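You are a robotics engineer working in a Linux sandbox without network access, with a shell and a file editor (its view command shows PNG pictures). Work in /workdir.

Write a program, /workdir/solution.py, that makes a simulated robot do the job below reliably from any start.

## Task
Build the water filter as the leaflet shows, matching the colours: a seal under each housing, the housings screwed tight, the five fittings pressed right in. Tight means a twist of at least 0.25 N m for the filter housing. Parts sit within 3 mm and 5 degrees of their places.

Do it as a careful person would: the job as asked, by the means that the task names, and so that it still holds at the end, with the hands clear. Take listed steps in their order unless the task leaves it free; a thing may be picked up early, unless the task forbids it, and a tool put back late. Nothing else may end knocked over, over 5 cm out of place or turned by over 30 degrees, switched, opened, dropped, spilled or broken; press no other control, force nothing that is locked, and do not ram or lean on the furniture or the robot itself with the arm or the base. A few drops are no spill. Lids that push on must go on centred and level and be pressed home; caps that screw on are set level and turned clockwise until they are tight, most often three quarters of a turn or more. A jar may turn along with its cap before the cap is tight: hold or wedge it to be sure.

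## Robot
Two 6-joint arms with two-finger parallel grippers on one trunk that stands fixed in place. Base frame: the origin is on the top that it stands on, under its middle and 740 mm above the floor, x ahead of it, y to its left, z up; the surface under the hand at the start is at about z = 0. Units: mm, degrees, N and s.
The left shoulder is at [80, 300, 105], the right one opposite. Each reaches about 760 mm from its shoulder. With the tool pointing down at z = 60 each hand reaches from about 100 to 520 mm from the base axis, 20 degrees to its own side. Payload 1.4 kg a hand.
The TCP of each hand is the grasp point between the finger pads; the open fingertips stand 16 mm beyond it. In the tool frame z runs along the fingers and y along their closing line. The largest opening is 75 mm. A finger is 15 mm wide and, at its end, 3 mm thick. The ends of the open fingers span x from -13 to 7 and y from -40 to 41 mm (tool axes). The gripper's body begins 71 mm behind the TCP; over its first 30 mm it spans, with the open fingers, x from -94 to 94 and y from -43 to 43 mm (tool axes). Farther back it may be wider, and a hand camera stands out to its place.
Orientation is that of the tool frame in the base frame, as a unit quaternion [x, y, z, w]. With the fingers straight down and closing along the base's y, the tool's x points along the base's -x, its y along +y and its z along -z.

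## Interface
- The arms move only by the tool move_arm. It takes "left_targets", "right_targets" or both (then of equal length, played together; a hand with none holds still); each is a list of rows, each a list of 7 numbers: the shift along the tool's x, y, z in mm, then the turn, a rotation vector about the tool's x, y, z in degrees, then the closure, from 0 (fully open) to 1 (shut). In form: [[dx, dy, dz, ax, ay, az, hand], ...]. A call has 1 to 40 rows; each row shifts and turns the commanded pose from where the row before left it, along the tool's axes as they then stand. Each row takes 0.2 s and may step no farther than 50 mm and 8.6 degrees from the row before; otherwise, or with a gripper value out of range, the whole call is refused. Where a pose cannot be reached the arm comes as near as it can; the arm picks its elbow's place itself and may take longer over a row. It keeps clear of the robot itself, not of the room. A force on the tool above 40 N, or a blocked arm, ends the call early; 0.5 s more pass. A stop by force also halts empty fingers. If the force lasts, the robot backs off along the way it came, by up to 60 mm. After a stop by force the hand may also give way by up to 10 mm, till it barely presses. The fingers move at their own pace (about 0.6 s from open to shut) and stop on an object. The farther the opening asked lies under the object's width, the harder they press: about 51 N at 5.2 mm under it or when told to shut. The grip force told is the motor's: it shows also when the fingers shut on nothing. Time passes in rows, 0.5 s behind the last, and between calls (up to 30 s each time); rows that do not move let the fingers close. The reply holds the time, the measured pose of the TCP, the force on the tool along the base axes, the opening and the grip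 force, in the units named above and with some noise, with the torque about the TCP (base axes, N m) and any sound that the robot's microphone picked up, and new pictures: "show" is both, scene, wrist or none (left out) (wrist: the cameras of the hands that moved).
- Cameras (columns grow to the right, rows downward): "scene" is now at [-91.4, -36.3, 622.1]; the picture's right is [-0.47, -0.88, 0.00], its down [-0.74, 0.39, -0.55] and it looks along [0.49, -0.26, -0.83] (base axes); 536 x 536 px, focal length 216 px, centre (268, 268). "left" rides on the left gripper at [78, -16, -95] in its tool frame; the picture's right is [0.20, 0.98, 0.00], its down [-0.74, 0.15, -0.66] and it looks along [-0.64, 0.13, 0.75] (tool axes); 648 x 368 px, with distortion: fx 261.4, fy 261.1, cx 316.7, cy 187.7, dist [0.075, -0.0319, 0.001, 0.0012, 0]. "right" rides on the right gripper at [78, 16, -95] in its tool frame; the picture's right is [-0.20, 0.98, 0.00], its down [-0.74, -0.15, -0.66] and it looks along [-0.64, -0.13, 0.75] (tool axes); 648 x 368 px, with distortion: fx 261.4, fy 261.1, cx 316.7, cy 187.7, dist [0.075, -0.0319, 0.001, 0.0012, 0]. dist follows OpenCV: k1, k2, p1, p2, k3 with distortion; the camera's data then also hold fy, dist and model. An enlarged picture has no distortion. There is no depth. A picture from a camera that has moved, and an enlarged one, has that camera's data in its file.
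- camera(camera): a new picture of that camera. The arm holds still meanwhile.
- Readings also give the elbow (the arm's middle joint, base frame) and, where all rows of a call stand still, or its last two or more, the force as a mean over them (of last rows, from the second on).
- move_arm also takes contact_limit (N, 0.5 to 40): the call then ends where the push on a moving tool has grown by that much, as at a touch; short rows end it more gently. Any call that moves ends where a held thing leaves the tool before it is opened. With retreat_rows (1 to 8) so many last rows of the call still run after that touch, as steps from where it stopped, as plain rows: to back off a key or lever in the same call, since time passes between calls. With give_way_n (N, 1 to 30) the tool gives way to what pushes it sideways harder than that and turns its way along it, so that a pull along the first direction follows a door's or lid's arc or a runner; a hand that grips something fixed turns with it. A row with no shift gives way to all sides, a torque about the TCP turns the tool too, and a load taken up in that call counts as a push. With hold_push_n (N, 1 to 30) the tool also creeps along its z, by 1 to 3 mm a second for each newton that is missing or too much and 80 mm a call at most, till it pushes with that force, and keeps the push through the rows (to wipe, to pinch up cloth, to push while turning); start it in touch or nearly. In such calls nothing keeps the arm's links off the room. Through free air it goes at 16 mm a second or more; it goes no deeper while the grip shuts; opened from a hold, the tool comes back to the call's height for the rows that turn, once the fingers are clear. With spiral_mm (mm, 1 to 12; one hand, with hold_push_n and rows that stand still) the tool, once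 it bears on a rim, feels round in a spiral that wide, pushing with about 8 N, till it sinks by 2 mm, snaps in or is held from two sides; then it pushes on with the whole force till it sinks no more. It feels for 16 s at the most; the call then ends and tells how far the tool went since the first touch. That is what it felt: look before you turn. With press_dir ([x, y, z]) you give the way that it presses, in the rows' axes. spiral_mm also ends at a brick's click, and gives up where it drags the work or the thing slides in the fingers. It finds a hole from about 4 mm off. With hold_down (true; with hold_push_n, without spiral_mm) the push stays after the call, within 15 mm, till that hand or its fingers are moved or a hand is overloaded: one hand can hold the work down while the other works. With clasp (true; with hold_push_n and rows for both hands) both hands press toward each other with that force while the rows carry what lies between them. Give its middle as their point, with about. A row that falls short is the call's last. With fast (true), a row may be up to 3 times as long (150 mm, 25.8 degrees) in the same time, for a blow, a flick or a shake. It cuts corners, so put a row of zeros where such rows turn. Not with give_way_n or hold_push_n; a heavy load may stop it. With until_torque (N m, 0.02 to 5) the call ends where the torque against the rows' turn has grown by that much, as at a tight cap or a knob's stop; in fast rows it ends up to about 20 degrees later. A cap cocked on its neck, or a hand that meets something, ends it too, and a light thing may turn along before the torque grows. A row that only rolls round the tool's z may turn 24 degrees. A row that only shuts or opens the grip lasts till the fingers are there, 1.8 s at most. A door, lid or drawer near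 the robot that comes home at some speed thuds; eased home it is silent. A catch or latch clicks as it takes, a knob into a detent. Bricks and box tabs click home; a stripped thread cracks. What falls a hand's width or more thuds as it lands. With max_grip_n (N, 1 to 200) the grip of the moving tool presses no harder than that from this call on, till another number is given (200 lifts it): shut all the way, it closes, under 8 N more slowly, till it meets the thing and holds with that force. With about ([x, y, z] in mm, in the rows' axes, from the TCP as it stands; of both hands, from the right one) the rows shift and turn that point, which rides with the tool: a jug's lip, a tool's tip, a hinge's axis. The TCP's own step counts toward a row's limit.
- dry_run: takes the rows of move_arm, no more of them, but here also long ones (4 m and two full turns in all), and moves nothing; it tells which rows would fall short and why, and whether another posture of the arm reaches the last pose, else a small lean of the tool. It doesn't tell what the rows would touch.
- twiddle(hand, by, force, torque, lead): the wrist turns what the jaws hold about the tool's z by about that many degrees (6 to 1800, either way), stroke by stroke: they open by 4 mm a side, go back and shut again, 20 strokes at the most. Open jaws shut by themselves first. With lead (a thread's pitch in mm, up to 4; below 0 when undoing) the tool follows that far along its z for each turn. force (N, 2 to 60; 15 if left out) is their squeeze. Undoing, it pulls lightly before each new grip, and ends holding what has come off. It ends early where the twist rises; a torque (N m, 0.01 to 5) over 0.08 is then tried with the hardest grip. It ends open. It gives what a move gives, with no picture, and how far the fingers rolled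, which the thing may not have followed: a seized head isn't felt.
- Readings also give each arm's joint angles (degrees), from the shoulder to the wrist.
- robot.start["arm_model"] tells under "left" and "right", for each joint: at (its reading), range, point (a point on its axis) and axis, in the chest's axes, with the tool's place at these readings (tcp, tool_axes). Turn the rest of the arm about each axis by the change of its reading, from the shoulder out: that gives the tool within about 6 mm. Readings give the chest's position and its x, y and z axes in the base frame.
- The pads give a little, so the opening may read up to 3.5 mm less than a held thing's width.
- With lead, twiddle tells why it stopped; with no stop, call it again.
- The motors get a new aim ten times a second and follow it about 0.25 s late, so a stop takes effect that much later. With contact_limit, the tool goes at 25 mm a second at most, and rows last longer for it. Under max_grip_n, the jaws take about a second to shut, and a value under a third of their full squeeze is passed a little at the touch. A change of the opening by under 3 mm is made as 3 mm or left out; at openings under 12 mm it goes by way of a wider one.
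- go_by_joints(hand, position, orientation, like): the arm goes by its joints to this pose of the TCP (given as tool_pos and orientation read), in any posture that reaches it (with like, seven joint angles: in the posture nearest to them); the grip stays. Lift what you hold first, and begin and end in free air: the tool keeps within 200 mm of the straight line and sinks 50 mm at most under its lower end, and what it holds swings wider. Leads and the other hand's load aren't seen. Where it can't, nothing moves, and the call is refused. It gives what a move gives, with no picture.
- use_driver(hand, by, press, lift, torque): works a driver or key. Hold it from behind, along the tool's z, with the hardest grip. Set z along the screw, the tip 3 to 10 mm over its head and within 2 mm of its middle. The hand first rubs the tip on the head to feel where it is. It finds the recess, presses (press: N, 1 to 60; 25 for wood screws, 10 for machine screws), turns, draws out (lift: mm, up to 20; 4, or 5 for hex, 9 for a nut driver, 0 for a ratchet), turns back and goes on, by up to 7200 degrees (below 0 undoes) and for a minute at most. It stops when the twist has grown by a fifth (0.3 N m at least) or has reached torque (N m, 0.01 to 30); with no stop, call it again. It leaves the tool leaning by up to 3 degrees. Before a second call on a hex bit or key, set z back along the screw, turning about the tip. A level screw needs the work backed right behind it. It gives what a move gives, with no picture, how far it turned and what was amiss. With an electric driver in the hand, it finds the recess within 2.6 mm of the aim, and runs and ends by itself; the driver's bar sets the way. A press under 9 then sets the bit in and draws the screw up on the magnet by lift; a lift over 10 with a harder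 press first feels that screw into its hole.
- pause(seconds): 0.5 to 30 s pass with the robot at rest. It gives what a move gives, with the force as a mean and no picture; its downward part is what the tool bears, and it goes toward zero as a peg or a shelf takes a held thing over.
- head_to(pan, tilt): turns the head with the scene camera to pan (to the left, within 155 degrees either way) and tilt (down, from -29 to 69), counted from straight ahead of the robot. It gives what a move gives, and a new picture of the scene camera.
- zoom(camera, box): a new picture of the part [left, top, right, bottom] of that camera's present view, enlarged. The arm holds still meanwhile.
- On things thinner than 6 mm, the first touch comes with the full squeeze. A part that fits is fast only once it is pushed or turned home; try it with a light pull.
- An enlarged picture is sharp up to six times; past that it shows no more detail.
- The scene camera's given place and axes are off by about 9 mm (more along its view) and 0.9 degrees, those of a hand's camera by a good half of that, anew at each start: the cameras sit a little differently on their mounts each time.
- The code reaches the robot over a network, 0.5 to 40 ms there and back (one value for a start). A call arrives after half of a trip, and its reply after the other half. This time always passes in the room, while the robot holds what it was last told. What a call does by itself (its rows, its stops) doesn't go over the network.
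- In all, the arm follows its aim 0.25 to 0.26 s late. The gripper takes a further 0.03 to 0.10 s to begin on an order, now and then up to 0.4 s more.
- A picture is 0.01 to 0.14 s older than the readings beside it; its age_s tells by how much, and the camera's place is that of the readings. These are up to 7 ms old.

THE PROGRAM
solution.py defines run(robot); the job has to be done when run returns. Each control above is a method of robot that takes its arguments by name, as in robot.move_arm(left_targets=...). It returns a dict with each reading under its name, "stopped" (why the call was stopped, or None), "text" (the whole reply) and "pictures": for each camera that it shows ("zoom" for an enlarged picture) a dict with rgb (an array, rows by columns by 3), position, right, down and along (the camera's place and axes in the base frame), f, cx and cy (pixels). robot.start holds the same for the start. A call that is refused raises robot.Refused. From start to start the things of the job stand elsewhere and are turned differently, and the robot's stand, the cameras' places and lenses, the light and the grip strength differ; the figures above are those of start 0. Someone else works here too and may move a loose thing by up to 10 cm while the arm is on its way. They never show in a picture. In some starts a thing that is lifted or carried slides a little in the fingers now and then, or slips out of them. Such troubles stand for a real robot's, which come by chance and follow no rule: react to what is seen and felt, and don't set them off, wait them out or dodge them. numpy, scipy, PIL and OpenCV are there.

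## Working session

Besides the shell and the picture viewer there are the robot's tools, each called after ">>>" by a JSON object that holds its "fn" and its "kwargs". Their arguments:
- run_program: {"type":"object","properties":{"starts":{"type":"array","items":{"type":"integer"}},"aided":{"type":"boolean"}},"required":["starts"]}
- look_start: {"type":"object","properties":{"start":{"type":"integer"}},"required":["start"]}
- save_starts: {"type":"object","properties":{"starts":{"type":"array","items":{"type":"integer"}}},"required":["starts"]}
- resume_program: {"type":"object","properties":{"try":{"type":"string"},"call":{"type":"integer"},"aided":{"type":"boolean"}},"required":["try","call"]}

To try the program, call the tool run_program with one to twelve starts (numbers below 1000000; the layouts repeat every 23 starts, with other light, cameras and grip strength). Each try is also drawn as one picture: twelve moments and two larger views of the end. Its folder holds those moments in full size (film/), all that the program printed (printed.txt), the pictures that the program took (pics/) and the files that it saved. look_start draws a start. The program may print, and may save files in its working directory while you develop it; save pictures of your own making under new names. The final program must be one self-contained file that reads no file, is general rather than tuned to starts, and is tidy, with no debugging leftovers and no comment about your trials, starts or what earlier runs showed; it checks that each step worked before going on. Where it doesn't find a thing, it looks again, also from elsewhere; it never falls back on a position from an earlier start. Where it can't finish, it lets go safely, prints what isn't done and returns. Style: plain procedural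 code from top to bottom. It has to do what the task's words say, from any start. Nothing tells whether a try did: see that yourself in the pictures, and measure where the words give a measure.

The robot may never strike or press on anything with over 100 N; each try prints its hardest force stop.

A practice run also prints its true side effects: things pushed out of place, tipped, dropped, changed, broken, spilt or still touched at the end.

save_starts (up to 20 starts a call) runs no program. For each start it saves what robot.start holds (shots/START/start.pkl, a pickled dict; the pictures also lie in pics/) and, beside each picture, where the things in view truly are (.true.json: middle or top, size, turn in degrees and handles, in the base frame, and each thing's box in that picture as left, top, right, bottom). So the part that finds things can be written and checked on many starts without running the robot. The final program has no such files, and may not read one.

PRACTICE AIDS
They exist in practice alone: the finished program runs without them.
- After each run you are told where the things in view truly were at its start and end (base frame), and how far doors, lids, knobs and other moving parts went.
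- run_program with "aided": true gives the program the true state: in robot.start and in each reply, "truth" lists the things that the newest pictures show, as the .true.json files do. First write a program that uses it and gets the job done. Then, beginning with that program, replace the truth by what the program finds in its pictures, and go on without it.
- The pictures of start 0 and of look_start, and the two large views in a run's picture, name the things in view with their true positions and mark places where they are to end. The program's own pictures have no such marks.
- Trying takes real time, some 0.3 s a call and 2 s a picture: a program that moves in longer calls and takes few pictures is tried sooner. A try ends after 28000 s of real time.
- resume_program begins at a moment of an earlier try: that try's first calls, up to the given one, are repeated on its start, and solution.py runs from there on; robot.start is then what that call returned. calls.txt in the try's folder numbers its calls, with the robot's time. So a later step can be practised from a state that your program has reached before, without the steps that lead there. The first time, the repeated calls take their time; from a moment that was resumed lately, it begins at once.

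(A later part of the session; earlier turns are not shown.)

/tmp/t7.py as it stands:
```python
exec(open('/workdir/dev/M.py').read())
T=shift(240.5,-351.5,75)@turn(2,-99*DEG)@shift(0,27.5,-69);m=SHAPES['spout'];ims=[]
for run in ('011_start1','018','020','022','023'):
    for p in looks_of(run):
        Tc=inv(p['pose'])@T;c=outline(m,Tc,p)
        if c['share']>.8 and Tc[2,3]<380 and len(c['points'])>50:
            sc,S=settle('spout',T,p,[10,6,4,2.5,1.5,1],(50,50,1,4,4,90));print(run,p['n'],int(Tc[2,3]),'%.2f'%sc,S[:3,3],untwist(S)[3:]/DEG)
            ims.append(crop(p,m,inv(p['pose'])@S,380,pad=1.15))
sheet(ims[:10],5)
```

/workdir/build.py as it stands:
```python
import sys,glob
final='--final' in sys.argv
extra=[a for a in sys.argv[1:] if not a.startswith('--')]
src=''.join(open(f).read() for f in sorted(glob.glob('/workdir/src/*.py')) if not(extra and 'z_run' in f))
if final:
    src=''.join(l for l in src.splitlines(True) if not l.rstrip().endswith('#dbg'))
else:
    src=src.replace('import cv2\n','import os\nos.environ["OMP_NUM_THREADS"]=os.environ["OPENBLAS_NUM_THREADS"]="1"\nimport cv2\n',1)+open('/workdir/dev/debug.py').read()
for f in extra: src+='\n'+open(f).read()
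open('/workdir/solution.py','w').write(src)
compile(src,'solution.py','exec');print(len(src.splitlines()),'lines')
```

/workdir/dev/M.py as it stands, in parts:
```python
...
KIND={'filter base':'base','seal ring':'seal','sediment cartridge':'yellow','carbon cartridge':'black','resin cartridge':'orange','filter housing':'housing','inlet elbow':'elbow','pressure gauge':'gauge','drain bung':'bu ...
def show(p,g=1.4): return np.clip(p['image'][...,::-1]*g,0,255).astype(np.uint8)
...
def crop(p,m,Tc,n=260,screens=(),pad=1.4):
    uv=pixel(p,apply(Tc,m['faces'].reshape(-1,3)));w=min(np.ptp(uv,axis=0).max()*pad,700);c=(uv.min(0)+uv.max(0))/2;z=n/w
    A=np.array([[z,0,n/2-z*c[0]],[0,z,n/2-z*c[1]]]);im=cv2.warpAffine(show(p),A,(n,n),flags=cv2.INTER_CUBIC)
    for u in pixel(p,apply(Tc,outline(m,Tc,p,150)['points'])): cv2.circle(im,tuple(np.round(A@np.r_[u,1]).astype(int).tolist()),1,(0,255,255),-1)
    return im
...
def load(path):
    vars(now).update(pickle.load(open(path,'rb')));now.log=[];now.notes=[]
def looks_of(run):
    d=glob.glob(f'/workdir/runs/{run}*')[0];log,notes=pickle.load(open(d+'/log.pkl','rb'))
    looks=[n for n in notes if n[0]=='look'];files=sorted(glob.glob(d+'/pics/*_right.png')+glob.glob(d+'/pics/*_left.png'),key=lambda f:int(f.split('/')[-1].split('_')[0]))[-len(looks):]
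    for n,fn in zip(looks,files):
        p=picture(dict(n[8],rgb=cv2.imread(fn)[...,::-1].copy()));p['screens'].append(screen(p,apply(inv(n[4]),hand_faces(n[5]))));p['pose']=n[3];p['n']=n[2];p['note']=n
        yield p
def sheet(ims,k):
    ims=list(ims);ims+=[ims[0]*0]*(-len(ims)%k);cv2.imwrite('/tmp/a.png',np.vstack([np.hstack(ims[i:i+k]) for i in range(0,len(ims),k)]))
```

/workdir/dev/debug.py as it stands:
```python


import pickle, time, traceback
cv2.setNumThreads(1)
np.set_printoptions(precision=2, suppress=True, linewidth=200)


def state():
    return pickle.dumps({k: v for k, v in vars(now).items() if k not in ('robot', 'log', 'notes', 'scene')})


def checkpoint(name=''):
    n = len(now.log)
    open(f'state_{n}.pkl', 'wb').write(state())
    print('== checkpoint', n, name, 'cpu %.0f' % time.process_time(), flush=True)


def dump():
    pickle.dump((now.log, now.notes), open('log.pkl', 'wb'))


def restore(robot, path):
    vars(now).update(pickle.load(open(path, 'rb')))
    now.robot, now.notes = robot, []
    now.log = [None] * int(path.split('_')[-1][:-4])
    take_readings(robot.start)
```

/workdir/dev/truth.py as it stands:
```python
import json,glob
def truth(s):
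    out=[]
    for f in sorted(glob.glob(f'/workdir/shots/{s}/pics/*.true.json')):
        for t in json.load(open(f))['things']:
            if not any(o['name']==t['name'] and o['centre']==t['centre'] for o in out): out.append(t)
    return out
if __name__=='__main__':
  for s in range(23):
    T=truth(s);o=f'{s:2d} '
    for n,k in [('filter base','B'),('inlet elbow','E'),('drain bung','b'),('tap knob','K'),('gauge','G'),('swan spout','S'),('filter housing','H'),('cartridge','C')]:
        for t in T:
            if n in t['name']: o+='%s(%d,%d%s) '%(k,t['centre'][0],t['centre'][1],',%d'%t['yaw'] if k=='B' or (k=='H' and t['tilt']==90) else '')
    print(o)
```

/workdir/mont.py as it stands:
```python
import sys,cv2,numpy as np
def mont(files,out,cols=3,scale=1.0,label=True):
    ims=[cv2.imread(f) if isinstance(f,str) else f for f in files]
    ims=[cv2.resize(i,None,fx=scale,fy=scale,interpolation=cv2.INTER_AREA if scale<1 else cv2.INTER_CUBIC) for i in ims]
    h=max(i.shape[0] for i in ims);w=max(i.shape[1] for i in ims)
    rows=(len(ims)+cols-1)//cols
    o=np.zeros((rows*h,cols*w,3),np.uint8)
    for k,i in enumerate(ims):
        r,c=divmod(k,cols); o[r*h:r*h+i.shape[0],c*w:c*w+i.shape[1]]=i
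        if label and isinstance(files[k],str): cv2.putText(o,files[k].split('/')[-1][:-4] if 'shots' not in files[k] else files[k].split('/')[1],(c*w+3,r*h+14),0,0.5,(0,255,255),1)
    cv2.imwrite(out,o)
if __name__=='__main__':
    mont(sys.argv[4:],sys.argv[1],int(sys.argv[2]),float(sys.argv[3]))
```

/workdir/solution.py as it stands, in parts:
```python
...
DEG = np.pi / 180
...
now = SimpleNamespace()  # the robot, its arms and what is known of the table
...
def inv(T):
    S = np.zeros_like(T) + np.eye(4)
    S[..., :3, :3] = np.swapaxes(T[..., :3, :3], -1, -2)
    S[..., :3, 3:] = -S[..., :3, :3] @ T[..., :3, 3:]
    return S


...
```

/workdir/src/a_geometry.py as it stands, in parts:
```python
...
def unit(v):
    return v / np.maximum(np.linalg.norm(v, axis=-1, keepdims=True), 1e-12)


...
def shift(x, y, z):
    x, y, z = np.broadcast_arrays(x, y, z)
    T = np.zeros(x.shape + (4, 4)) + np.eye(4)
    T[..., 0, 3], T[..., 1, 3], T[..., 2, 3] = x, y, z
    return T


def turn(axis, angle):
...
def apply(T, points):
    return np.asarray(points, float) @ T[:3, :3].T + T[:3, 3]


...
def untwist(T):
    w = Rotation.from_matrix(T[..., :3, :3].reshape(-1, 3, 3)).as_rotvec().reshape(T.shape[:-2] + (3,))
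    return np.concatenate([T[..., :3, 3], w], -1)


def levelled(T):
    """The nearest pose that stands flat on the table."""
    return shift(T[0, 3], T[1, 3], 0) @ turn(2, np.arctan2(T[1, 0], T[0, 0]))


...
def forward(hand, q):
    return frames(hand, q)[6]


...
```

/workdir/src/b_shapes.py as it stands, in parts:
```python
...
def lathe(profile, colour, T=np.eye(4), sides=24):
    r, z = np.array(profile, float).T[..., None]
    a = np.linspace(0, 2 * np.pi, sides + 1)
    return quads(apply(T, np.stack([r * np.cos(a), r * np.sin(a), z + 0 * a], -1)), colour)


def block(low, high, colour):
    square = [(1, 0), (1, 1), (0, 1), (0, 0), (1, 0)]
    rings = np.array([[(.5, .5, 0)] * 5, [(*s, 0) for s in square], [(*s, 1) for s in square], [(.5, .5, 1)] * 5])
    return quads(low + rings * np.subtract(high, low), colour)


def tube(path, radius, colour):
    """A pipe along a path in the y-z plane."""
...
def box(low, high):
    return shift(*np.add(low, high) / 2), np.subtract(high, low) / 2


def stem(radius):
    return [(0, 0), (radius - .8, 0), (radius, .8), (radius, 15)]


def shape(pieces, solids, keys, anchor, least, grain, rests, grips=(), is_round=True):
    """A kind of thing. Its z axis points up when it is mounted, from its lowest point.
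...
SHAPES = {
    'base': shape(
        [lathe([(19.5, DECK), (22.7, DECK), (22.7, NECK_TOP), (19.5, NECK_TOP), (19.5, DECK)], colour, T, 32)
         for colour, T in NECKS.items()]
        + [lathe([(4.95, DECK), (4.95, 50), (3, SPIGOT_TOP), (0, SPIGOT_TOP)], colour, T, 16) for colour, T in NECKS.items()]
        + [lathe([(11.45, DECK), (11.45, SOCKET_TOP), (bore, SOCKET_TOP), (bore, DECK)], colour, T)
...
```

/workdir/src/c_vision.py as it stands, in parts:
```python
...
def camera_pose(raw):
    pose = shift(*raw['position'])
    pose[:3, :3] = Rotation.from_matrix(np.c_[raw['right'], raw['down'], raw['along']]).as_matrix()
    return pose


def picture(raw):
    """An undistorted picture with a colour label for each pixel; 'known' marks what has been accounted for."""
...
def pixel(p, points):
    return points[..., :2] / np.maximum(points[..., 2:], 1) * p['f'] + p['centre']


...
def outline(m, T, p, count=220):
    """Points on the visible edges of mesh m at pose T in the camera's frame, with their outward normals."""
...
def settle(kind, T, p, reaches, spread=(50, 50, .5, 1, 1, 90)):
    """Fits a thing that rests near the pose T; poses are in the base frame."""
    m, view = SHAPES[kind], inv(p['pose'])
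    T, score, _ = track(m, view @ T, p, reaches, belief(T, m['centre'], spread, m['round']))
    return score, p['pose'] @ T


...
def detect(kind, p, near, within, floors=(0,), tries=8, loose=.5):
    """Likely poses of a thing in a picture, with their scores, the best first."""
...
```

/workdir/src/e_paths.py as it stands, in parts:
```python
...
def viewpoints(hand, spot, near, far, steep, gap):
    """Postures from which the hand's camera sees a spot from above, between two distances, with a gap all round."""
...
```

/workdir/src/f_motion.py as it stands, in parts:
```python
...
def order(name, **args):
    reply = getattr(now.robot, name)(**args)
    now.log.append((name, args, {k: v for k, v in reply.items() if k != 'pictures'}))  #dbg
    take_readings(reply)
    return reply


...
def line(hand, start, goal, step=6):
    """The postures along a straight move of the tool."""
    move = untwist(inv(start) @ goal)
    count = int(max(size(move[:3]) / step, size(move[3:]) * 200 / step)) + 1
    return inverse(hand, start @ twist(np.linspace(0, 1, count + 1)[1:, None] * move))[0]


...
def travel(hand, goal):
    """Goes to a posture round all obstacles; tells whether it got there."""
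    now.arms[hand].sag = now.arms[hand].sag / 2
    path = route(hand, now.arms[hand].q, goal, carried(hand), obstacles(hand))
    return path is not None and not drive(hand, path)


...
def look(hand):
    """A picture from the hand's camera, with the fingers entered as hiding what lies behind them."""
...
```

```bash
cd /workdir; sed -i "s/'011_start1',//" /tmp/t7.py; python /tmp/t7.py; python dev/truth.py; cat shots/1/pics/000_scene.true.json | head -c 5000
```

```text
018 85 222 0.50 [ 268.79 -355.13    7.49] [  1.19  -1.44 -87.16]
018 90 231 0.39 [ 269.78 -360.55    5.58] [  0.24  -1.52 -99.96]
018 95 219 0.51 [ 269.93 -358.49    5.35] [  4.1    0.86 -98.54]
018 102 213 0.49 [ 269.75 -359.12    5.87] [  2.62  -0.82 -95.82]
018 105 232 0.51 [ 270.31 -363.69    5.08] [  1.11  -3.26 -96.17]
020 131 176 0.29 [ 270.1  -355.95    6.03] [  2.63  -1.21 -62.91]
 0 B(293,-329,-89) E(468,-449) b(501,-388) K(164,-310) G(588,-579) S(258,-560) H(68,-138,-34) H(285,-32,89) H(495,-49) C(390,-115) C(463,-138) C(214,-130) 
 1 B(293,-115,-90) E(519,-154) b(514,-5) K(623,-351) S(242,-347) H(281,70,170) H(237,186) H(449,120,-97) C(80,-90) C(501,-214) C(510,-76) 
 2 B(293,-315,-90) E(198,-611) b(176,-519) K(433,-598) S(288,-579) H(133,-130,-65) H(286,-32,-10) H(493,-13,9) C(250,-124) C(511,-309) C(515,-100) 
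 3 B(293,-165,-90) E(285,-457) b(350,-469) K(396,-312) H(226,73,-140) H(354,91) H(491,158,145) C(160,-147) C(406,-3) C(487,49) 
 4 B(284,-103,89) E(505,-200) b(424,-299) G(431,-371) S(133,-378) H(148,107,104) H(328,110,-114) H(445,140,-94) C(545,181) C(499,-107) C(150,-27) 
 5 B(302,-221,-89) E(362,-510) b(134,-187) K(506,-222) G(485,-396) S(124,-494) H(145,2,-35) H(277,0) H(412,86,-4) C(432,-39) C(500,-153) C(280,93) 
 6 B(300,-82,-92) E(512,-207) b(584,-369) K(487,-332) S(213,-375) H(157,34) H(299,161,63) H(479,109,-146) C(176,-150) C(137,150) C(163,-215) 
 7 B(290,-123,-89) E(486,-290) b(126,-217) K(311,-418) G(532,-360) S(232,-358) H(154,157,16) H(292,187,175) H(425,132,-90) C(151,-32) C(89,-5) C(330,87) 
 8 B(218,-122,100) E(510,-409) b(341,-170) K(425,-421) G(358,-422) S(258,-360) H(197,192,10) H(313,169,-119) H(450,110) C(286,68) C(376,60) C(464,203) 
 9 B(293,-165,-90) E(207,-339) b(514,-150) K(505,-236) G(493,-314) S(276,-427) H(246,99,23) H(412,10,90) H(428,109) C(502,168) C(478,18) C(135,-63) 
10 B(307,-318,-91) E(362,-621) b(156,-506) K(192,-452) G(536,-610) S(258,-560) H(124,-78,-121) H(295,-21,-12) H(474,-24,-7) C(127,-211) C(190,-273) C(316,-138) 
11 B(273,-119,86) E(392,-412) b(498,-179) K(559,-389) G(500,-272) S(258,-360) H(109,77,64) H(257,160) H(365,129,110) C(141,-137) C(461,101) C(501,-54) 
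12 B(298,-150,-93) E(426,-429) b(190,-197) K(503,-179) G(495,-274) H(126,-33,165) H(430,46,95) H(544,155,-162) C(506,73) C(265,59) C(112,-155) 
13 B(215,-94,178) E(322,-409) b(390,-404) K(463,-425) G(173,-274) S(286,-355) H(119,154,-145) H(239,65) H(501,190,22) C(398,71) C(494,102) C(324,68) 
14 B(303,-120,-88) E(167,-295) b(149,-208) K(238,-311) G(147,-42) S(270,-362) H(262,88,-35) H(285,179,174) H(492,95,89) C(511,216) C(398,120) C(101,124) 
15 B(293,-115,-90) E(176,-297) b(185,-122) K(502,-257) G(441,-373) S(231,-377) H(261,174,69) H(373,93,-178) H(489,183,-109) C(165,54) C(105,-11) C(122,-114) 
16 B(299,-102,-87) E(497,-256) b(294,-419) K(466,-409) G(401,-399) S(268,-336) H(170,162,116) H(303,148,-84) H(494,216,32) C(123,-70) C(493,-95) C(440,57) 
17 B(251,-321,-90) E(435,-609) b(506,-437) K(516,-576) G(58,-428) S(247,-561) H(120,-129,21) H(325,-24) H(406,-29) C(309,-139) C(243,-85) C(486,-28) 
18 B(302,-126,-92) E(388,-415) b(217,-320) G(503,-76) S(296,-357) H(157,98,-3) H(331,147,8) H(471,137,54) C(160,182) C(158,-59) C(158,-141) 
19 B(195,-144,166) E(192,-312) b(509,-362) K(493,-168) G(522,-430) S(240,-365) H(101,103,-11) H(378,93) H(497,187,171) C(176,22) C(387,164) C(300,159) 
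20 B(293,-217,-92) E(346,-531) K(457,-506) G(503,-197) S(259,-460) H(102,108,-76) H(335,-11,-12) H(481,42,113) C(223,31) C(155,-246) C(98,-164) 
21 B(287,-206,-87) E(494,-529) b(171,-183) G(505,-295) S(206,-496) H(134,83,51) H(318,25) H(451,25,172) C(106,-177) C(473,-55) C(508,-203) 
22 B(293,-115,-90) E(499,-261) b(494,-111) K(413,-408) G(609,-357) S(258,-360) H(144,61,-22) H(362,106,146) H(475,154,40) C(138,-73) C(512,23) C(273,86) 
{"time_s": 0.0, "things": [{"name": "filter base", "centre": [293.0, -115.0, 27.0], "size": [270.0, 136.0, 53.0], "yaw": -90.0, "tilt": 0, "foot_top_z": [0.0, 53.0], "box": [219, 237, 324, 299]}, {"name": "seal ring", "centre": [426.0, -28.0, 19.0], "size": [58.0, 58.0, 5.0], "yaw": 90.0, "tilt": 0, "foot_top_z": [16.0, 21.0], "box": [223, 228, 242, 244]}, {"name": "sediment cartridge", "centre": [80.0, -90.0, 48.0], "size": [36.0, 36.0, 95.0], "yaw": 79.0, "tilt": 0, "foot_top_z": [0.0, 95.0], "box": [274, 322, 292, 350]}, {"name": "seal ring", "centre": [426.0, -115.0, 19.0], "size": [58.0, 58.0, 5.0], "yaw": 90.0, "tilt": 0, "foot_top_z": [16.0, 21.0], "box": [251, 223, 269, 238]}, {"name": "carbon cartridge", "centre": [501.0, -214.0, 48.0], "size": [36.0, 36.0, 95.0], "yaw": 77.0, "tilt": 0, "foot_top_z": [0.0, 95.0], "box": [279, 186, 291, 216]}, {"name": "seal ring", "centre": [426.0, -202.0, 19.0], "size": [58.0, 58.0, 5.0], "yaw": 90.0, "tilt": 0, "foot_top_z": [16.0, 21.0], "box": [278, 219, 296, 233]}, {"name": "resin cartridge", "centre": [510.0, -76.0, 48.0], "size": [36.0, 36.0, 95.0], "yaw": 26.0, "tilt": 0, "foot_top_z": [0.0, 95.0], "box": [235, 191, 249, 222]}, {"name": "filter housing", "centre": [281.0, 70.0, 28.0], "size": [57.0, 57.0, 106.0], "yaw": 170.0, "tilt": 90, "foot_top_z": [0.0, 57.0], "box": [192, 259, 216, 303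]}, {"name": "filter housing", "centre": [237.0, 186.0, 53.0], "size": [57.0, 57.0, 106.0], "yaw": 96.0, "tilt": 0, "foot_top_z": [0.0, 106.0], "box": [136, 281, 175, 320]}, {"name": "filter housing", "centre": [449.0, 120.0, 28.0], "size": [57.0, 57.0, 106.0], "yaw": -97.0, "tilt": 90, "foot_top_z": [0.0, 57.0], "box": [160, 226, 202, 248]}, {"name": "inlet elbow", "centre": [519.0, -154.0, 8.0], "size": [18.0, 33.0, 41.0], "yaw": 31.0, "tilt": 90, "foot_top_z": [-2.0, 19.0], "box": [262, 205, 273, 215]}, {"name": "drain bung", "centre": [514.0, -5.0, 11.0], "size": [21.0, 21.0, 32.0], "yaw": -12.0, "tilt": 90, "foot_top_z": [0.0, 21.0], "box": [218, 214, 225, 224]}, {"name": "tap knob", "centre": [623.0, -351.0, 15.0], "size": [30.0, 30.0, 38.0], "yaw": 110.0, "tilt": 90, "foot_top_z": [0.0, 30.0], "box": [307, 174, 318, 182]}, {"name": "swan spout", "centre": [242.0, -347.0, 75.0], "size": [20.0, 75.0, 136.0], "yaw": -99.0, "tilt": 3, "foot_top_z": [6.0, 145.0], "box": [348, 232, 373, 258]}, {"name": "pilot nozzle", "centre": [398.0, 300.0, 38.0], "size": [15.0, 15.0, 60.0], "yaw": 90.0, "tilt": 0, "foot_top_z": [8.0, 68.0], "box": [109, 253, 122, 265]}, {"name": "flame probe", "centre": [398.0, 258.0, 38.0], "size": [15.0, 15.0, 60.0], "yaw": 90.0, "tilt": 0, "foot_top_z": [8.0, 68.0], "box": [126, 250, 137, 263]}]}
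```

View /tmp/a.png

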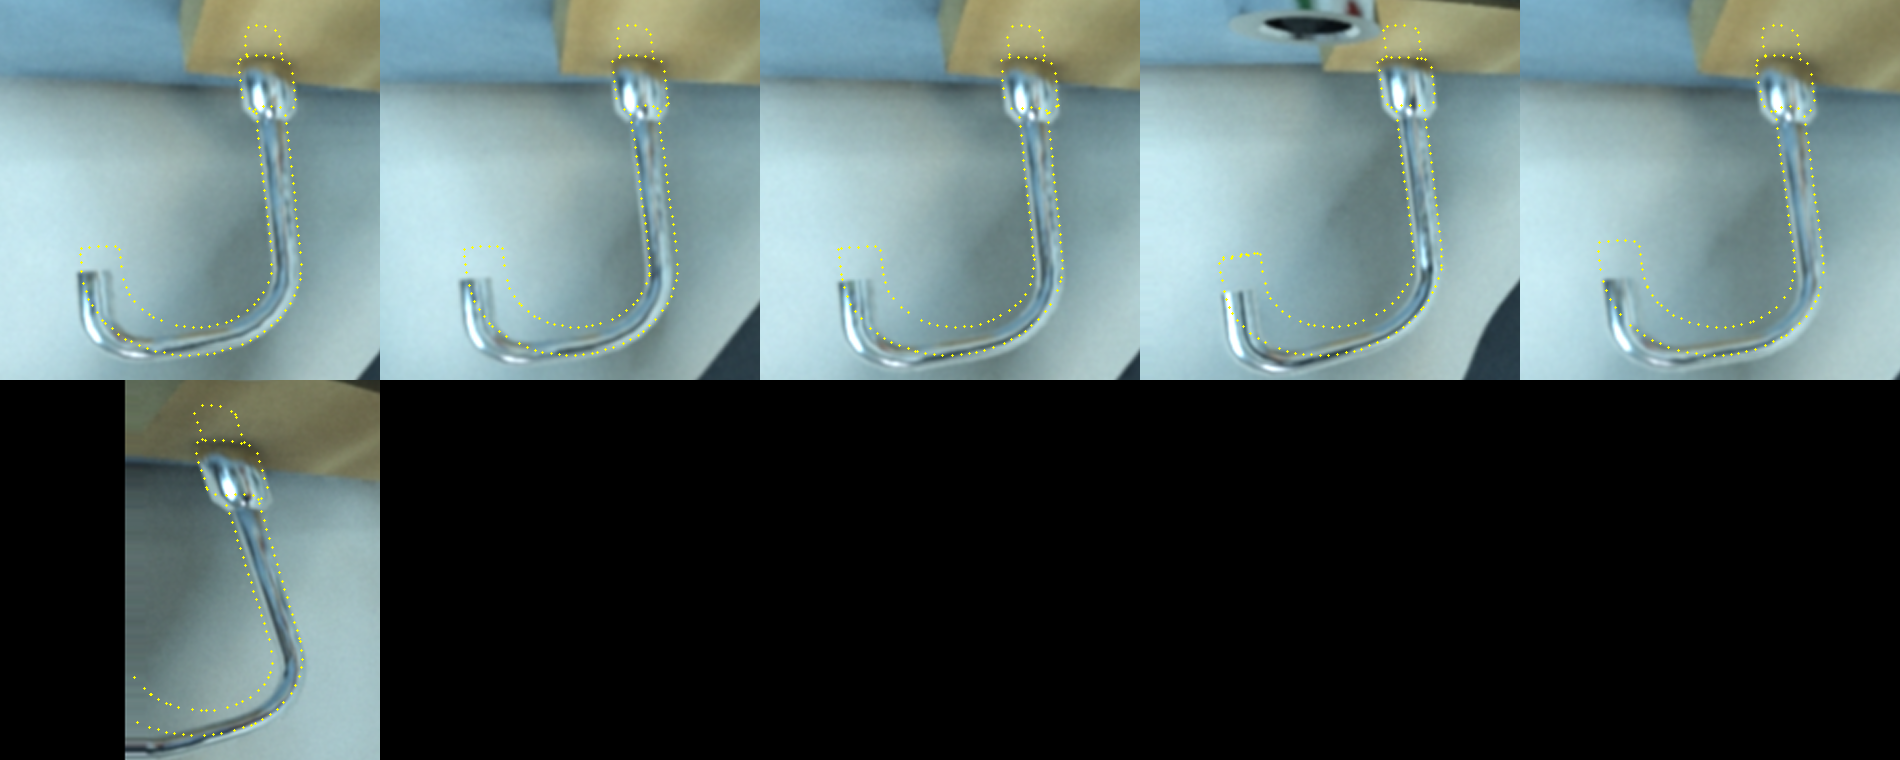

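```bash
cd /workdir; cat > /tmp/x4.py <<'E'
def run(robot):
    restore(robot,'/workdir/runs/018_start1/state_105.pkl')
    try:
        T=shift(240.5,-351.5,75)@turn(2,-99*DEG)@shift(0,27.5,-69)
        now.things.append(SimpleNamespace(kind='spout',pose=T,seat=None))
        h='right';spot=np.array([240,-352,75.]);ch=np.concatenate([viewpoints(h,spot,150,260,80*DEG,30) for _ in range(4)])
        cam=forward(h,ch)@now.arms[h].eye;d=unit(cam[:,:3,3]-spot);out=[]
        for want in ((0,1,.4),(-.6,.7,.5),(.7,.7,.6),(0,0,1),(-1,0,.6)):
            k=(d@unit(np.array(want,float))).argmax();print(want,d[k])
            if travel(h,ch[k]):
                p=look(h);uv=pixel(p,apply(inv(p['pose'])@T,SHAPES['spout']['dots']));c=(uv.min(0)+uv.max(0))/2;w=np.ptp(uv,axis=0).max()*.62
                r=order('zoom',camera=h,box=[int(max(0,c[0]-w)),int(max(0,c[1]-w)),int(min(648,c[0]+w)),int(min(368,c[1]+w))])['pictures']['zoom']
                arm=now.arms[h];told=forward(h,arm.read)@arm.told_eye
                out.append((r,p['pose']@inv(told)@camera_pose(r)))
        pickle.dump(out,open('zooms.pkl','wb'))
    finally: dump()
E
python build.py /tmp/x4.py
```

```text
1267 lines
```

>>> {"fn": "resume_program", "kwargs": {"try": "018_start1", "call": 105}}

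```text
start 1: the program ran to its end; ended at 224 s after 15 calls; force stops 0; side effects: none; picture: runs/024_start1/film.png
truly, at the start (base frame, mm): filter base middle [293.0, -115.0, 27.0], turned -90.0 degrees; seal ring middle [426.0, -28.0, 19.0], turned 90.0 degrees; sediment cartridge middle [80.0, -90.0, 48.0], turned 79.0 degrees; seal ring middle [426.0, -115.0, 19.0], turned 90.0 degrees; carbon cartridge middle [501.0, -214.0, 48.0], turned 77.0 degrees; seal ring middle [426.0, -202.0, 19.0], turned 90.0 degrees; resin cartridge middle [510.0, -76.0, 48.0], turned 26.0 degrees; filter housing middle [281.0, 70.0, 28.0], turned 170.0 degrees; filter housing middle [237.0, 186.0, 53.0], turned 96.0 degrees; filter housing middle [449.0, 120.0, 28.0], turned -97.0 degrees; inlet elbow middle [519.0, -154.0, 8.0], turned 31.0 degrees; drain bung middle [514.0, -5.0, 11.0], turned -12.0 degrees; tap knob middle [623.0, -351.0, 15.0], turned 110.0 degrees; swan spout middle [242.0, -347.0, 75.0], turned -99.0 degrees; pilot nozzle middle [398.0, 300.0, 38.0], turned 90.0 degrees; flame probe middle [398.0, 258.0, 38.0], turned 90.0 degrees
truly, at the end (base frame, mm): filter base middle [293.0, -115.0, 27.0], turned -90.0 degrees; seal ring middle [424.0, -28.0, 19.0], turned 90.0 degrees; sediment cartridge middle [80.0, -90.0, 48.0], turned 79.0 degrees; seal ring middle [323.0, -201.0, 33.0], turned 95.0 degrees; carbon cartridge middle [501.0, -214.0, 48.0], turned 77.0 degrees; seal ring middle [425.0, -202.0, 19.0], turned 90.0 degrees; resin cartridge middle [323.0, -202.0, 78.0], turned -45.0 degrees; filter housing middle [281.0, 70.0, 28.0], turned 170.0 degrees; filter housing middle [237.0, 186.0, 53.0], turned 96.0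 degrees; filter housing middle [449.0, 120.0, 28.0], turned -97.0 degrees; inlet elbow middle [519.0, -154.0, 8.0], turned 31.0 degrees; pressure gauge middle [148.0, -361.0, 19.0], turned -110.0 degrees; drain bung middle [514.0, -5.0, 11.0], turned -12.0 degrees; tap knob middle [623.0, -351.0, 15.0], turned 110.0 degrees; swan spout middle [242.0, -347.0, 75.0], turned -99.0 degrees; fittings block middle [360.0, -336.0, 12.0], turned -99.0 degrees
(0, 1, 0.4) [-0.08  0.78  0.62]
(-0.6, 0.7, 0.5) [-0.23  0.55  0.81]
(0.7, 0.7, 0.6) [-0.01  0.51  0.86]
(0, 0, 1) [-0.01  0.51  0.86]
(-1, 0, 0.6) [-0.23  0.55  0.81]
```

```bash
cd /workdir; cat > /tmp/t8.py <<'E'
exec(open('/workdir/dev/M.py').read())
Z=pickle.load(open('/workdir/runs/024_start1/zooms.pkl','rb'));ims=[]
T=shift(240.5,-351.5,75)@turn(2,-99*DEG)@shift(0,27.5,-69)
for r,P in Z[:3]:
    p=picture(r);p['pose']=P;print(r['rgb'].shape,r['f'],r['cx'],r['cy'])
    sc,S=settle('spout',T,p,[10,6,4,2.5,1.5,1],(50,50,.3,3,3,2));print(sc,S[:3,3],untwist(inv(T)@S)[3:]/DEG)
    Y,Zz=np.meshgrid(np.arange(-80,20,.2),np.arange(150,0,-.2));uv=pixel(p,apply(inv(P)@S,np.stack([0*Y,Y,Zz],-1))).astype('f')
    im=cv2.remap(show(p,1.2),uv,None,cv2.INTER_LINEAR)
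    for y in range(-80,20,10): cv2.line(im,(int((y+80)*5),0),(int((y+80)*5),750),(0,0,255) if y==0 else (0,160,160),1)
    for z in range(0,150,10): cv2.line(im,(0,int((150-z)*5)),(500,int((150-z)*5)),(0,0,255) if z%50==0 else (0,160,160),1)
    ims.append(im)
sheet(ims,3)
E
python /tmp/t8.py
```

```text
(372, 648, 3) 604.4 309.9 233.0
0.3356008942329933 [ 266.25 -356.12    5.94] [ 0.46 -0.81 -3.05]
(372, 648, 3) 876.5 293.2 354.4
0.39082813554123574 [ 267.6  -358.54    6.02] [ 0.44 -1.76  2.09]
(372, 648, 3) 863.9 295.4 255.4
0.42641149840549203 [ 265.14 -358.87    5.92] [-1.25 -3.94  5.45]
```

View /tmp/a.png

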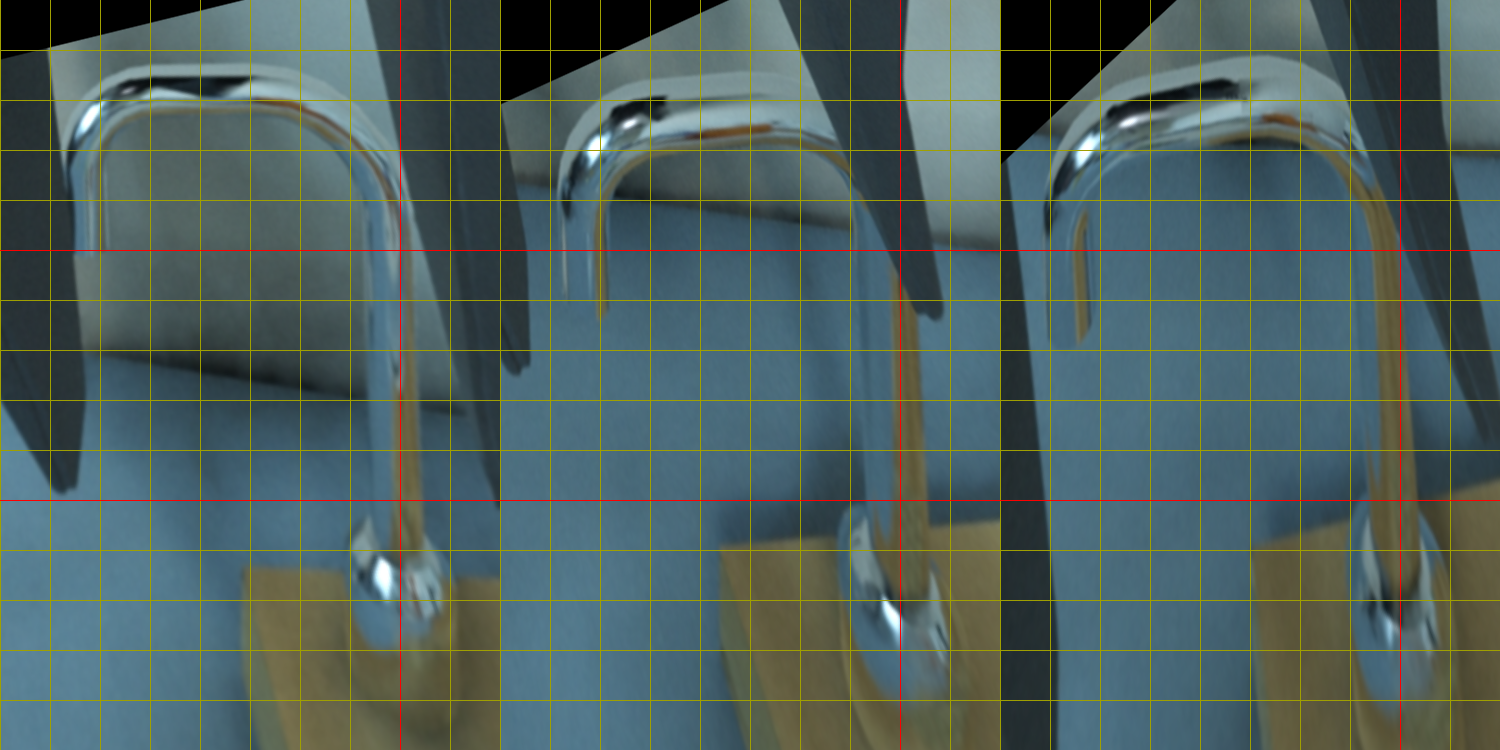

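```bash
cd /workdir; python - <<'E'
import sys;sys.path.insert(0,'dev')
from truth import truth
for s in range(23):
    for t in truth(s):
        if t['name'] in('fittings block','swan spout'): print(s,t['name'],t['centre'],t['size'],t['yaw'],t['tilt'],t['foot_top_z'])
E
cat > /tmp/t8.py <<'E'
exec(open('/workdir/dev/M.py').read())
Z=pickle.load(open('/workdir/runs/024_start1/zooms.pkl','rb'));ims=[]
T=shift(242,-347,75)@turn(2,-99*DEG)@turn(0,3*DEG)@shift(0,27.5,-68);print(T[:3,3])
P=[]
for r,Q in Z[:3]: p=picture(r);p['pose']=Q;P.append(p)
for run in ('018','020','024'):
    for p in looks_of(run):
        Tc=inv(p['pose'])@T;c=outline(SHAPES['spout'],Tc,p)
        if c['share']>.6 and Tc[2,3]<380 and len(c['points'])>50: P.append(p)
print(len(P))
def make(rad,r1,r2,tip,ctop,cr):
    b=np.linspace(0,np.pi/2,7);top=136-rad;far=-65+rad
    path=np.r_[[(0,0,ctop)],np.c_[0*b,r1*np.cos(b)-r1,top-r1+r1*np.sin(b)],np.c_[0*b,far+r2-r2*np.sin(b),top-r2+r2*np.cos(b)],[(0,far,tip)]]
    return shape([lathe(stem(6.5) + [(10, 15), (10, ctop-cr), (10-cr, ctop), (0, ctop)], 'chrome'), tube(path, rad, 'chrome')],[],'chrome',(0,0,25),100,3,[])
def sc(x):
    SHAPES['spout']=make(*x);return [settle('spout',T,p,[8,5,3,2,1.2,.8],(4,4,2,1.5,1.5,3)) for p in P]
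x=np.array([4.8,25,17,96,33,3.]);best=np.mean([s for s,_ in sc(x)]);st=np.array([.4,3,3,3,2,1.])
for it in range(3):
    for k in range(6):
        for d in (1,-1):
            while True:
                y=x.copy();y[k]+=d*st[k];v=np.mean([s for s,_ in sc(y)])
                if v>best: best,x=v,y
                else: break
    print(best,x);st/=1.7
for p,(s,S) in zip(P,sc(x)): print('%.2f'%s,untwist(inv(T)@S)*[1,1,1,57,57,57]);ims.append(crop(p,SHAPES['spout'],inv(p['pose'])@S,470,pad=1.15))
sheet(ims[:8],4)
E
python /tmp/t8.py
```

```text
0 swan spout [258.0, -560.0, 75.0] [20.0, 75.0, 136.0] -90.0 3 [5.0, 145.0]
1 swan spout [242.0, -347.0, 75.0] [20.0, 75.0, 136.0] -99.0 3 [6.0, 145.0]
2 swan spout [288.0, -579.0, 75.0] [20.0, 75.0, 136.0] -83.0 3 [6.0, 145.0]
4 swan spout [133.0, -378.0, 75.0] [20.0, 75.0, 136.0] -84.0 3 [5.0, 145.0]
5 swan spout [124.0, -494.0, 75.0] [20.0, 75.0, 136.0] -83.0 3 [5.0, 145.0]
6 swan spout [213.0, -375.0, 75.0] [20.0, 75.0, 136.0] -83.0 3 [6.0, 145.0]
7 swan spout [232.0, -358.0, 75.0] [20.0, 75.0, 136.0] -92.0 3 [5.0, 145.0]
8 swan spout [258.0, -360.0, 75.0] [20.0, 75.0, 136.0] -90.0 3 [6.0, 145.0]
9 swan spout [276.0, -427.0, 75.0] [20.0, 75.0, 136.0] -99.0 3 [6.0, 145.0]
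10 swan spout [258.0, -560.0, 75.0] [20.0, 75.0, 136.0] -90.0 3 [6.0, 145.0]
11 swan spout [258.0, -360.0, 75.0] [20.0, 75.0, 136.0] -90.0 3 [5.0, 145.0]
13 swan spout [286.0, -355.0, 75.0] [20.0, 75.0, 136.0] -84.0 3 [6.0, 145.0]
14 swan spout [270.0, -362.0, 75.0] [20.0, 75.0, 136.0] -96.0 3 [6.0, 145.0]
15 swan spout [231.0, -377.0, 75.0] [20.0, 75.0, 136.0] -89.0 3 [6.0, 145.0]
16 swan spout [268.0, -336.0, 75.0] [20.0, 75.0, 136.0] -95.0 3 [5.0, 145.0]
17 swan spout [247.0, -561.0, 75.0] [20.0, 75.0, 136.0] -91.0 3 [5.0, 145.0]
18 swan spout [296.0, -357.0, 75.0] [20.0, 75.0, 136.0] -92.0 3 [6.0, 145.0]
19 swan spout [240.0, -365.0, 75.0] [20.0, 75.0, 136.0] -85.0 3 [6.0, 145.0]
20 swan spout [259.0, -460.0, 75.0] [20.0, 75.0, 136.0] -88.0 3 [6.0, 145.0]
21 swan spout [206.0, -496.0, 75.0] [20.0, 75.0, 136.0] -84.0 3 [6.0, 145.0]
22 swan spout [258.0, -360.0, 75.0] [20.0, 75.0, 136.0] -90.0 3 [5.0, 145.0]
[ 272.64 -351.85    8.53]
15
0.4885328123796521 [ 4.8 25.  17.  96.  35.   3. ]
0.5015648773917104 [ 4.56 26.76 17.   97.76 33.82  3.  ]
0.518246146803984 [ 4.43 27.8  17.   98.8  33.82  3.35]
0.39 [ 1.36 -5.18  1.42 -2.22 -4.66  1.32]
0.40 [ 7.47  1.16 -3.82 -1.51 -1.86  1.91]
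0.52 [ 6.36 -4.01 -4.14 -2.61 -1.58  2.16]
0.69 [ 5.15 -2.14 -1.38 -0.7  -0.94  1.4 ]
0.69 [ 4.87 -1.88 -1.23 -0.72 -0.8  -2.48]
0.65 [ 3.67 -2.13 -1.12 -0.86 -0.44  5.28]
0.51 [-4.48 -4.39  1.37 -1.21 -0.48 15.71]
0.60 [ 4.03 -1.95 -0.28 -0.47 -0.29 12.53]
0.33 [-5.12 -2.71  2.29 -0.28 -0.44 11.2 ]
0.53 [ 3.71 -1.35 -1.43 -1.   -0.18 11.51]
0.45 [ 0.22  0.06 -1.    1.03  0.14 -0.62]
0.50 [ 1.71 -0.2  -0.12 -0.93 -0.84  1.69]
0.50 [ 2.05  0.08  0.62  1.01  1.33 -6.05]
0.51 [ 1.58 -2.49  0.9  -0.35  0.84 -5.96]
0.51 [ 0.91 -1.08 -0.14 -0.91 -0.44  0.49]
```

View /tmp/a.png

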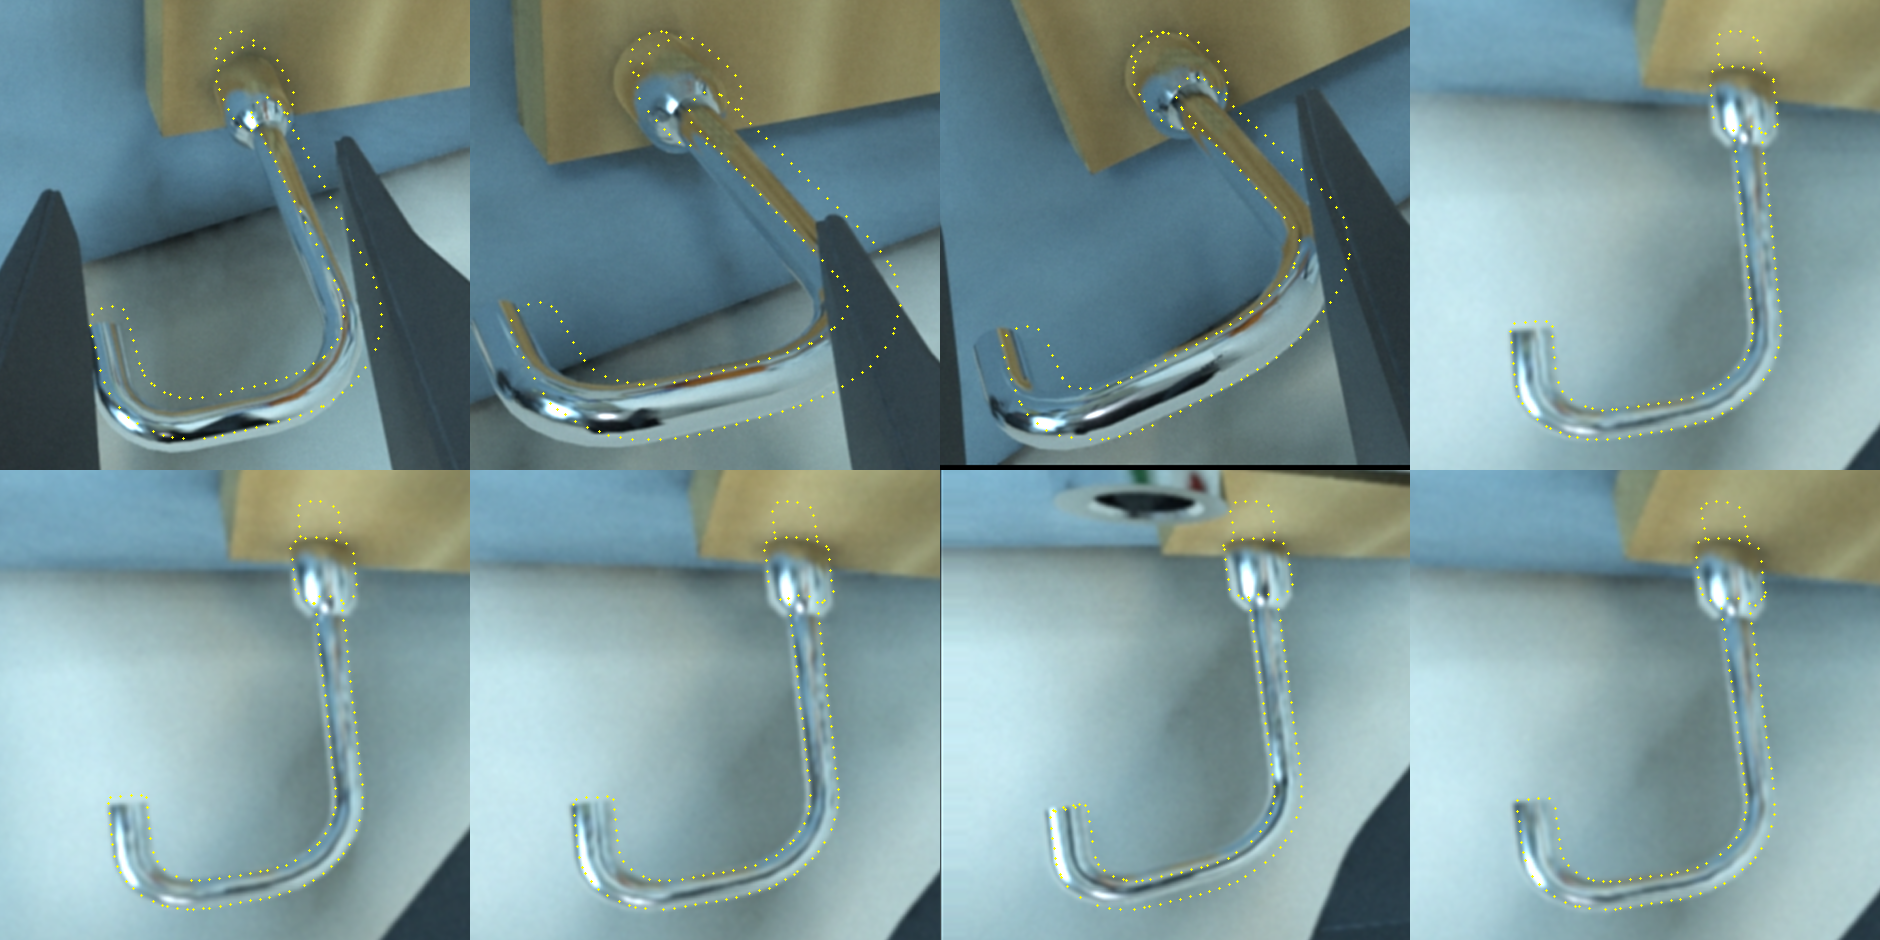

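```bash
cd /workdir; cat > /tmp/t9.py <<'E'
exec(open('/workdir/dev/M.py').read())
S=pickle.load(open('/tmp/surv.pkl','rb'));ims=[]
for d,raw,tr in S:
    p=picture(raw)
    sc,T=detect('base',p,np.array([280,-200]),400,loose=3)[0]
    tb=[t for t in tr if t['name']=='filter base'][0];B=shift(*tb['centre'][:2],0)@turn(2,tb['yaw']*DEG);p['pose']=B@inv(T)@p['pose']
    r=[t for t in tr if t['name']=='fittings block'];sp=[t for t in tr if t['name']=='swan spout']
    if not r: print(d,'no rack truth',[t['name'] for t in tr if t['name'] not in KIND]);continue
    r=r[0];R=shift(*r['centre'][:2],0)@turn(2,r['yaw']*DEG)
    if sp:
        s=sp[0];T=shift(*s['centre'])@turn(2,s['yaw']*DEG)@turn(0,3*DEG)@shift(0,27.5,-68);print(d[-8:],r['size'],r['foot_top_z'],untwist(inv(R)@T)*[1,1,1,57,57,57])
    X,Y=np.meshgrid(np.arange(-70,70,.5),np.arange(-170,130,.5));uv=pixel(p,apply(inv(p['pose'])@R,np.stack([X,Y,0*X+24],-1))).astype('f')
    ims.append(cv2.remap(show(p,1.3),uv,None,cv2.INTER_LINEAR))
sheet(ims,7)
E
python /tmp/t9.py
```

```text
/workdir/runs/008_start0 no rack truth []
/workdir/runs/008_start13 no rack truth []
/workdir/runs/008_start2 no rack truth []
/workdir/runs/008_start4 no rack truth []
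/workdir/runs/009_start1 no rack truth []
/workdir/runs/009_start10 no rack truth []
/workdir/runs/009_start12 no rack truth []
/workdir/runs/009_start14 no rack truth []
/workdir/runs/009_start17 no rack truth []
/workdir/runs/009_start19 no rack truth []
/workdir/runs/009_start20 no rack truth []
/workdir/runs/009_start22 no rack truth []
/workdir/runs/009_start3 no rack truth []
/workdir/runs/009_start8 no rack truth []Traceback (most recent call last):
  File "/tmp/t9.py", line 14, in <module>
    sheet(ims,7)
    ~~~~~^^^^^^^
  File "<string>", line 36, in sheet
IndexError: list index out of range
```

```bash
cd /workdir; cat > /tmp/t9.py <<'E'
exec(open('/workdir/dev/M.py').read())
S=pickle.load(open('/tmp/surv.pkl','rb'));ims=[];PP=[]
def mk(a,b): return shape([block((-a, -b, 0), (a, b, 24), 'wood')], [box((-a, -b, 0), (a, b, 24))],'wood', (0, 0, 24), 7000, 11, [(0, 0)], is_round=False)
SHAPES['rack']=mk(112,47)
for d,raw,tr in S:
    p=picture(raw)
    sc,T=detect('base',p,np.array([280,-200]),400,loose=3)[0]
    tb=[t for t in tr if t['name']=='filter base'][0];B=shift(*tb['centre'][:2],0)@turn(2,tb['yaw']*DEG);p['pose']=B@inv(T)@p['pose']
    sc,R=detect('rack',p,np.array([280,-300]),500)[0];R=levelled(R)
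    if R[0,0]<0: R=R@turn(2,np.pi)
    sp=[t for t in tr if t['name']=='swan spout'];PP.append((p,R))
    if sp:
        s=sp[0];T=shift(*s['centre'])@turn(2,s['yaw']*DEG)@turn(0,3*DEG)@shift(0,27.5,-68);print(d[-8:],'%.2f'%sc,R[:2,3],untwist(inv(R)@T)*[1,1,1,57,57,57])
    X,Y=np.meshgrid(np.arange(-180,130,.5),np.arange(70,-70,-.5));uv=pixel(p,apply(inv(p['pose'])@R,np.stack([X,Y,0*X+24],-1))).astype('f')
    ims.append(cv2.remap(show(p,1.3),uv,None,cv2.INTER_LINEAR))
sheet(ims,3)
for a in (110,112,114):
  for b in (44,45.5,47,48.5):
    SHAPES['rack']=mk(a,b);print(a,b,'%.3f'%np.mean([settle('rack',R,p,[6,3,2,1])[0] for p,R in PP]),end='; ')
E
python /tmp/t9.py
```

```text
8_start0 0.73 [ 372.51 -529.15] [-83.33 -31.27   8.53   2.35  -2.34 -89.22]
_start13 0.88 [ 395.68 -314.43] [-82.06 -29.55   8.53   2.35  -2.33 -89.05]
8_start2 0.89 [ 398.24 -534.84] [-83.68 -30.68   8.53   2.35  -2.34 -89.32]
8_start4 0.69 [ 248.41 -335.23] [-87.72 -31.9    8.53   2.36  -2.32 -88.59]
9_start1 0.79 [ 359.65 -335.75] [-83.17 -30.22   8.53   2.35  -2.33 -89.03]
_start10 0.89 [ 373.6  -529.22] [-84.54 -30.9    8.53   2.35  -2.34 -89.43]
_start12 0.91 [ 362.48 -378.69] [-83.97 -30.67   8.53   2.35  -2.33 -89.06]
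_start14 0.74 [ 385.28 -343.97] [-81.54 -30.53   8.53   2.35  -2.33 -89.13]
_start17 0.90 [ 363.36 -533.45] [-84.56 -30.37   8.53   2.35  -2.33 -88.98]
_start19 0.87 [ 350.05 -325.58] [-81.93 -29.99   8.53   2.35  -2.34 -89.3 ]
_start20 0.85 [ 370.55 -426.35] [-81.32 -30.59   8.53   2.35  -2.33 -88.92]
_start22 0.83 [ 372.94 -329.83] [-83.78 -30.56   8.53   2.35  -2.34 -89.25]
9_start3 0.83 [ 372.02 -379.31] [-83.02 -30.64   8.53   2.34  -2.34 -89.55]
9_start8 0.81 [ 371.34 -329.77] [-82.23 -30.46   8.53   2.35  -2.34 -89.35]
110 44 0.545; 110 45.5 0.624; 110 47 0.743; 110 48.5 0.687; 112 44 0.584; 112 45.5 0.630; 112 47 0.785; 112 48.5 0.654; 114 44 0.552; 114 45.5 0.614; 114 47 0.748; 114 48.5 0.573; 
```

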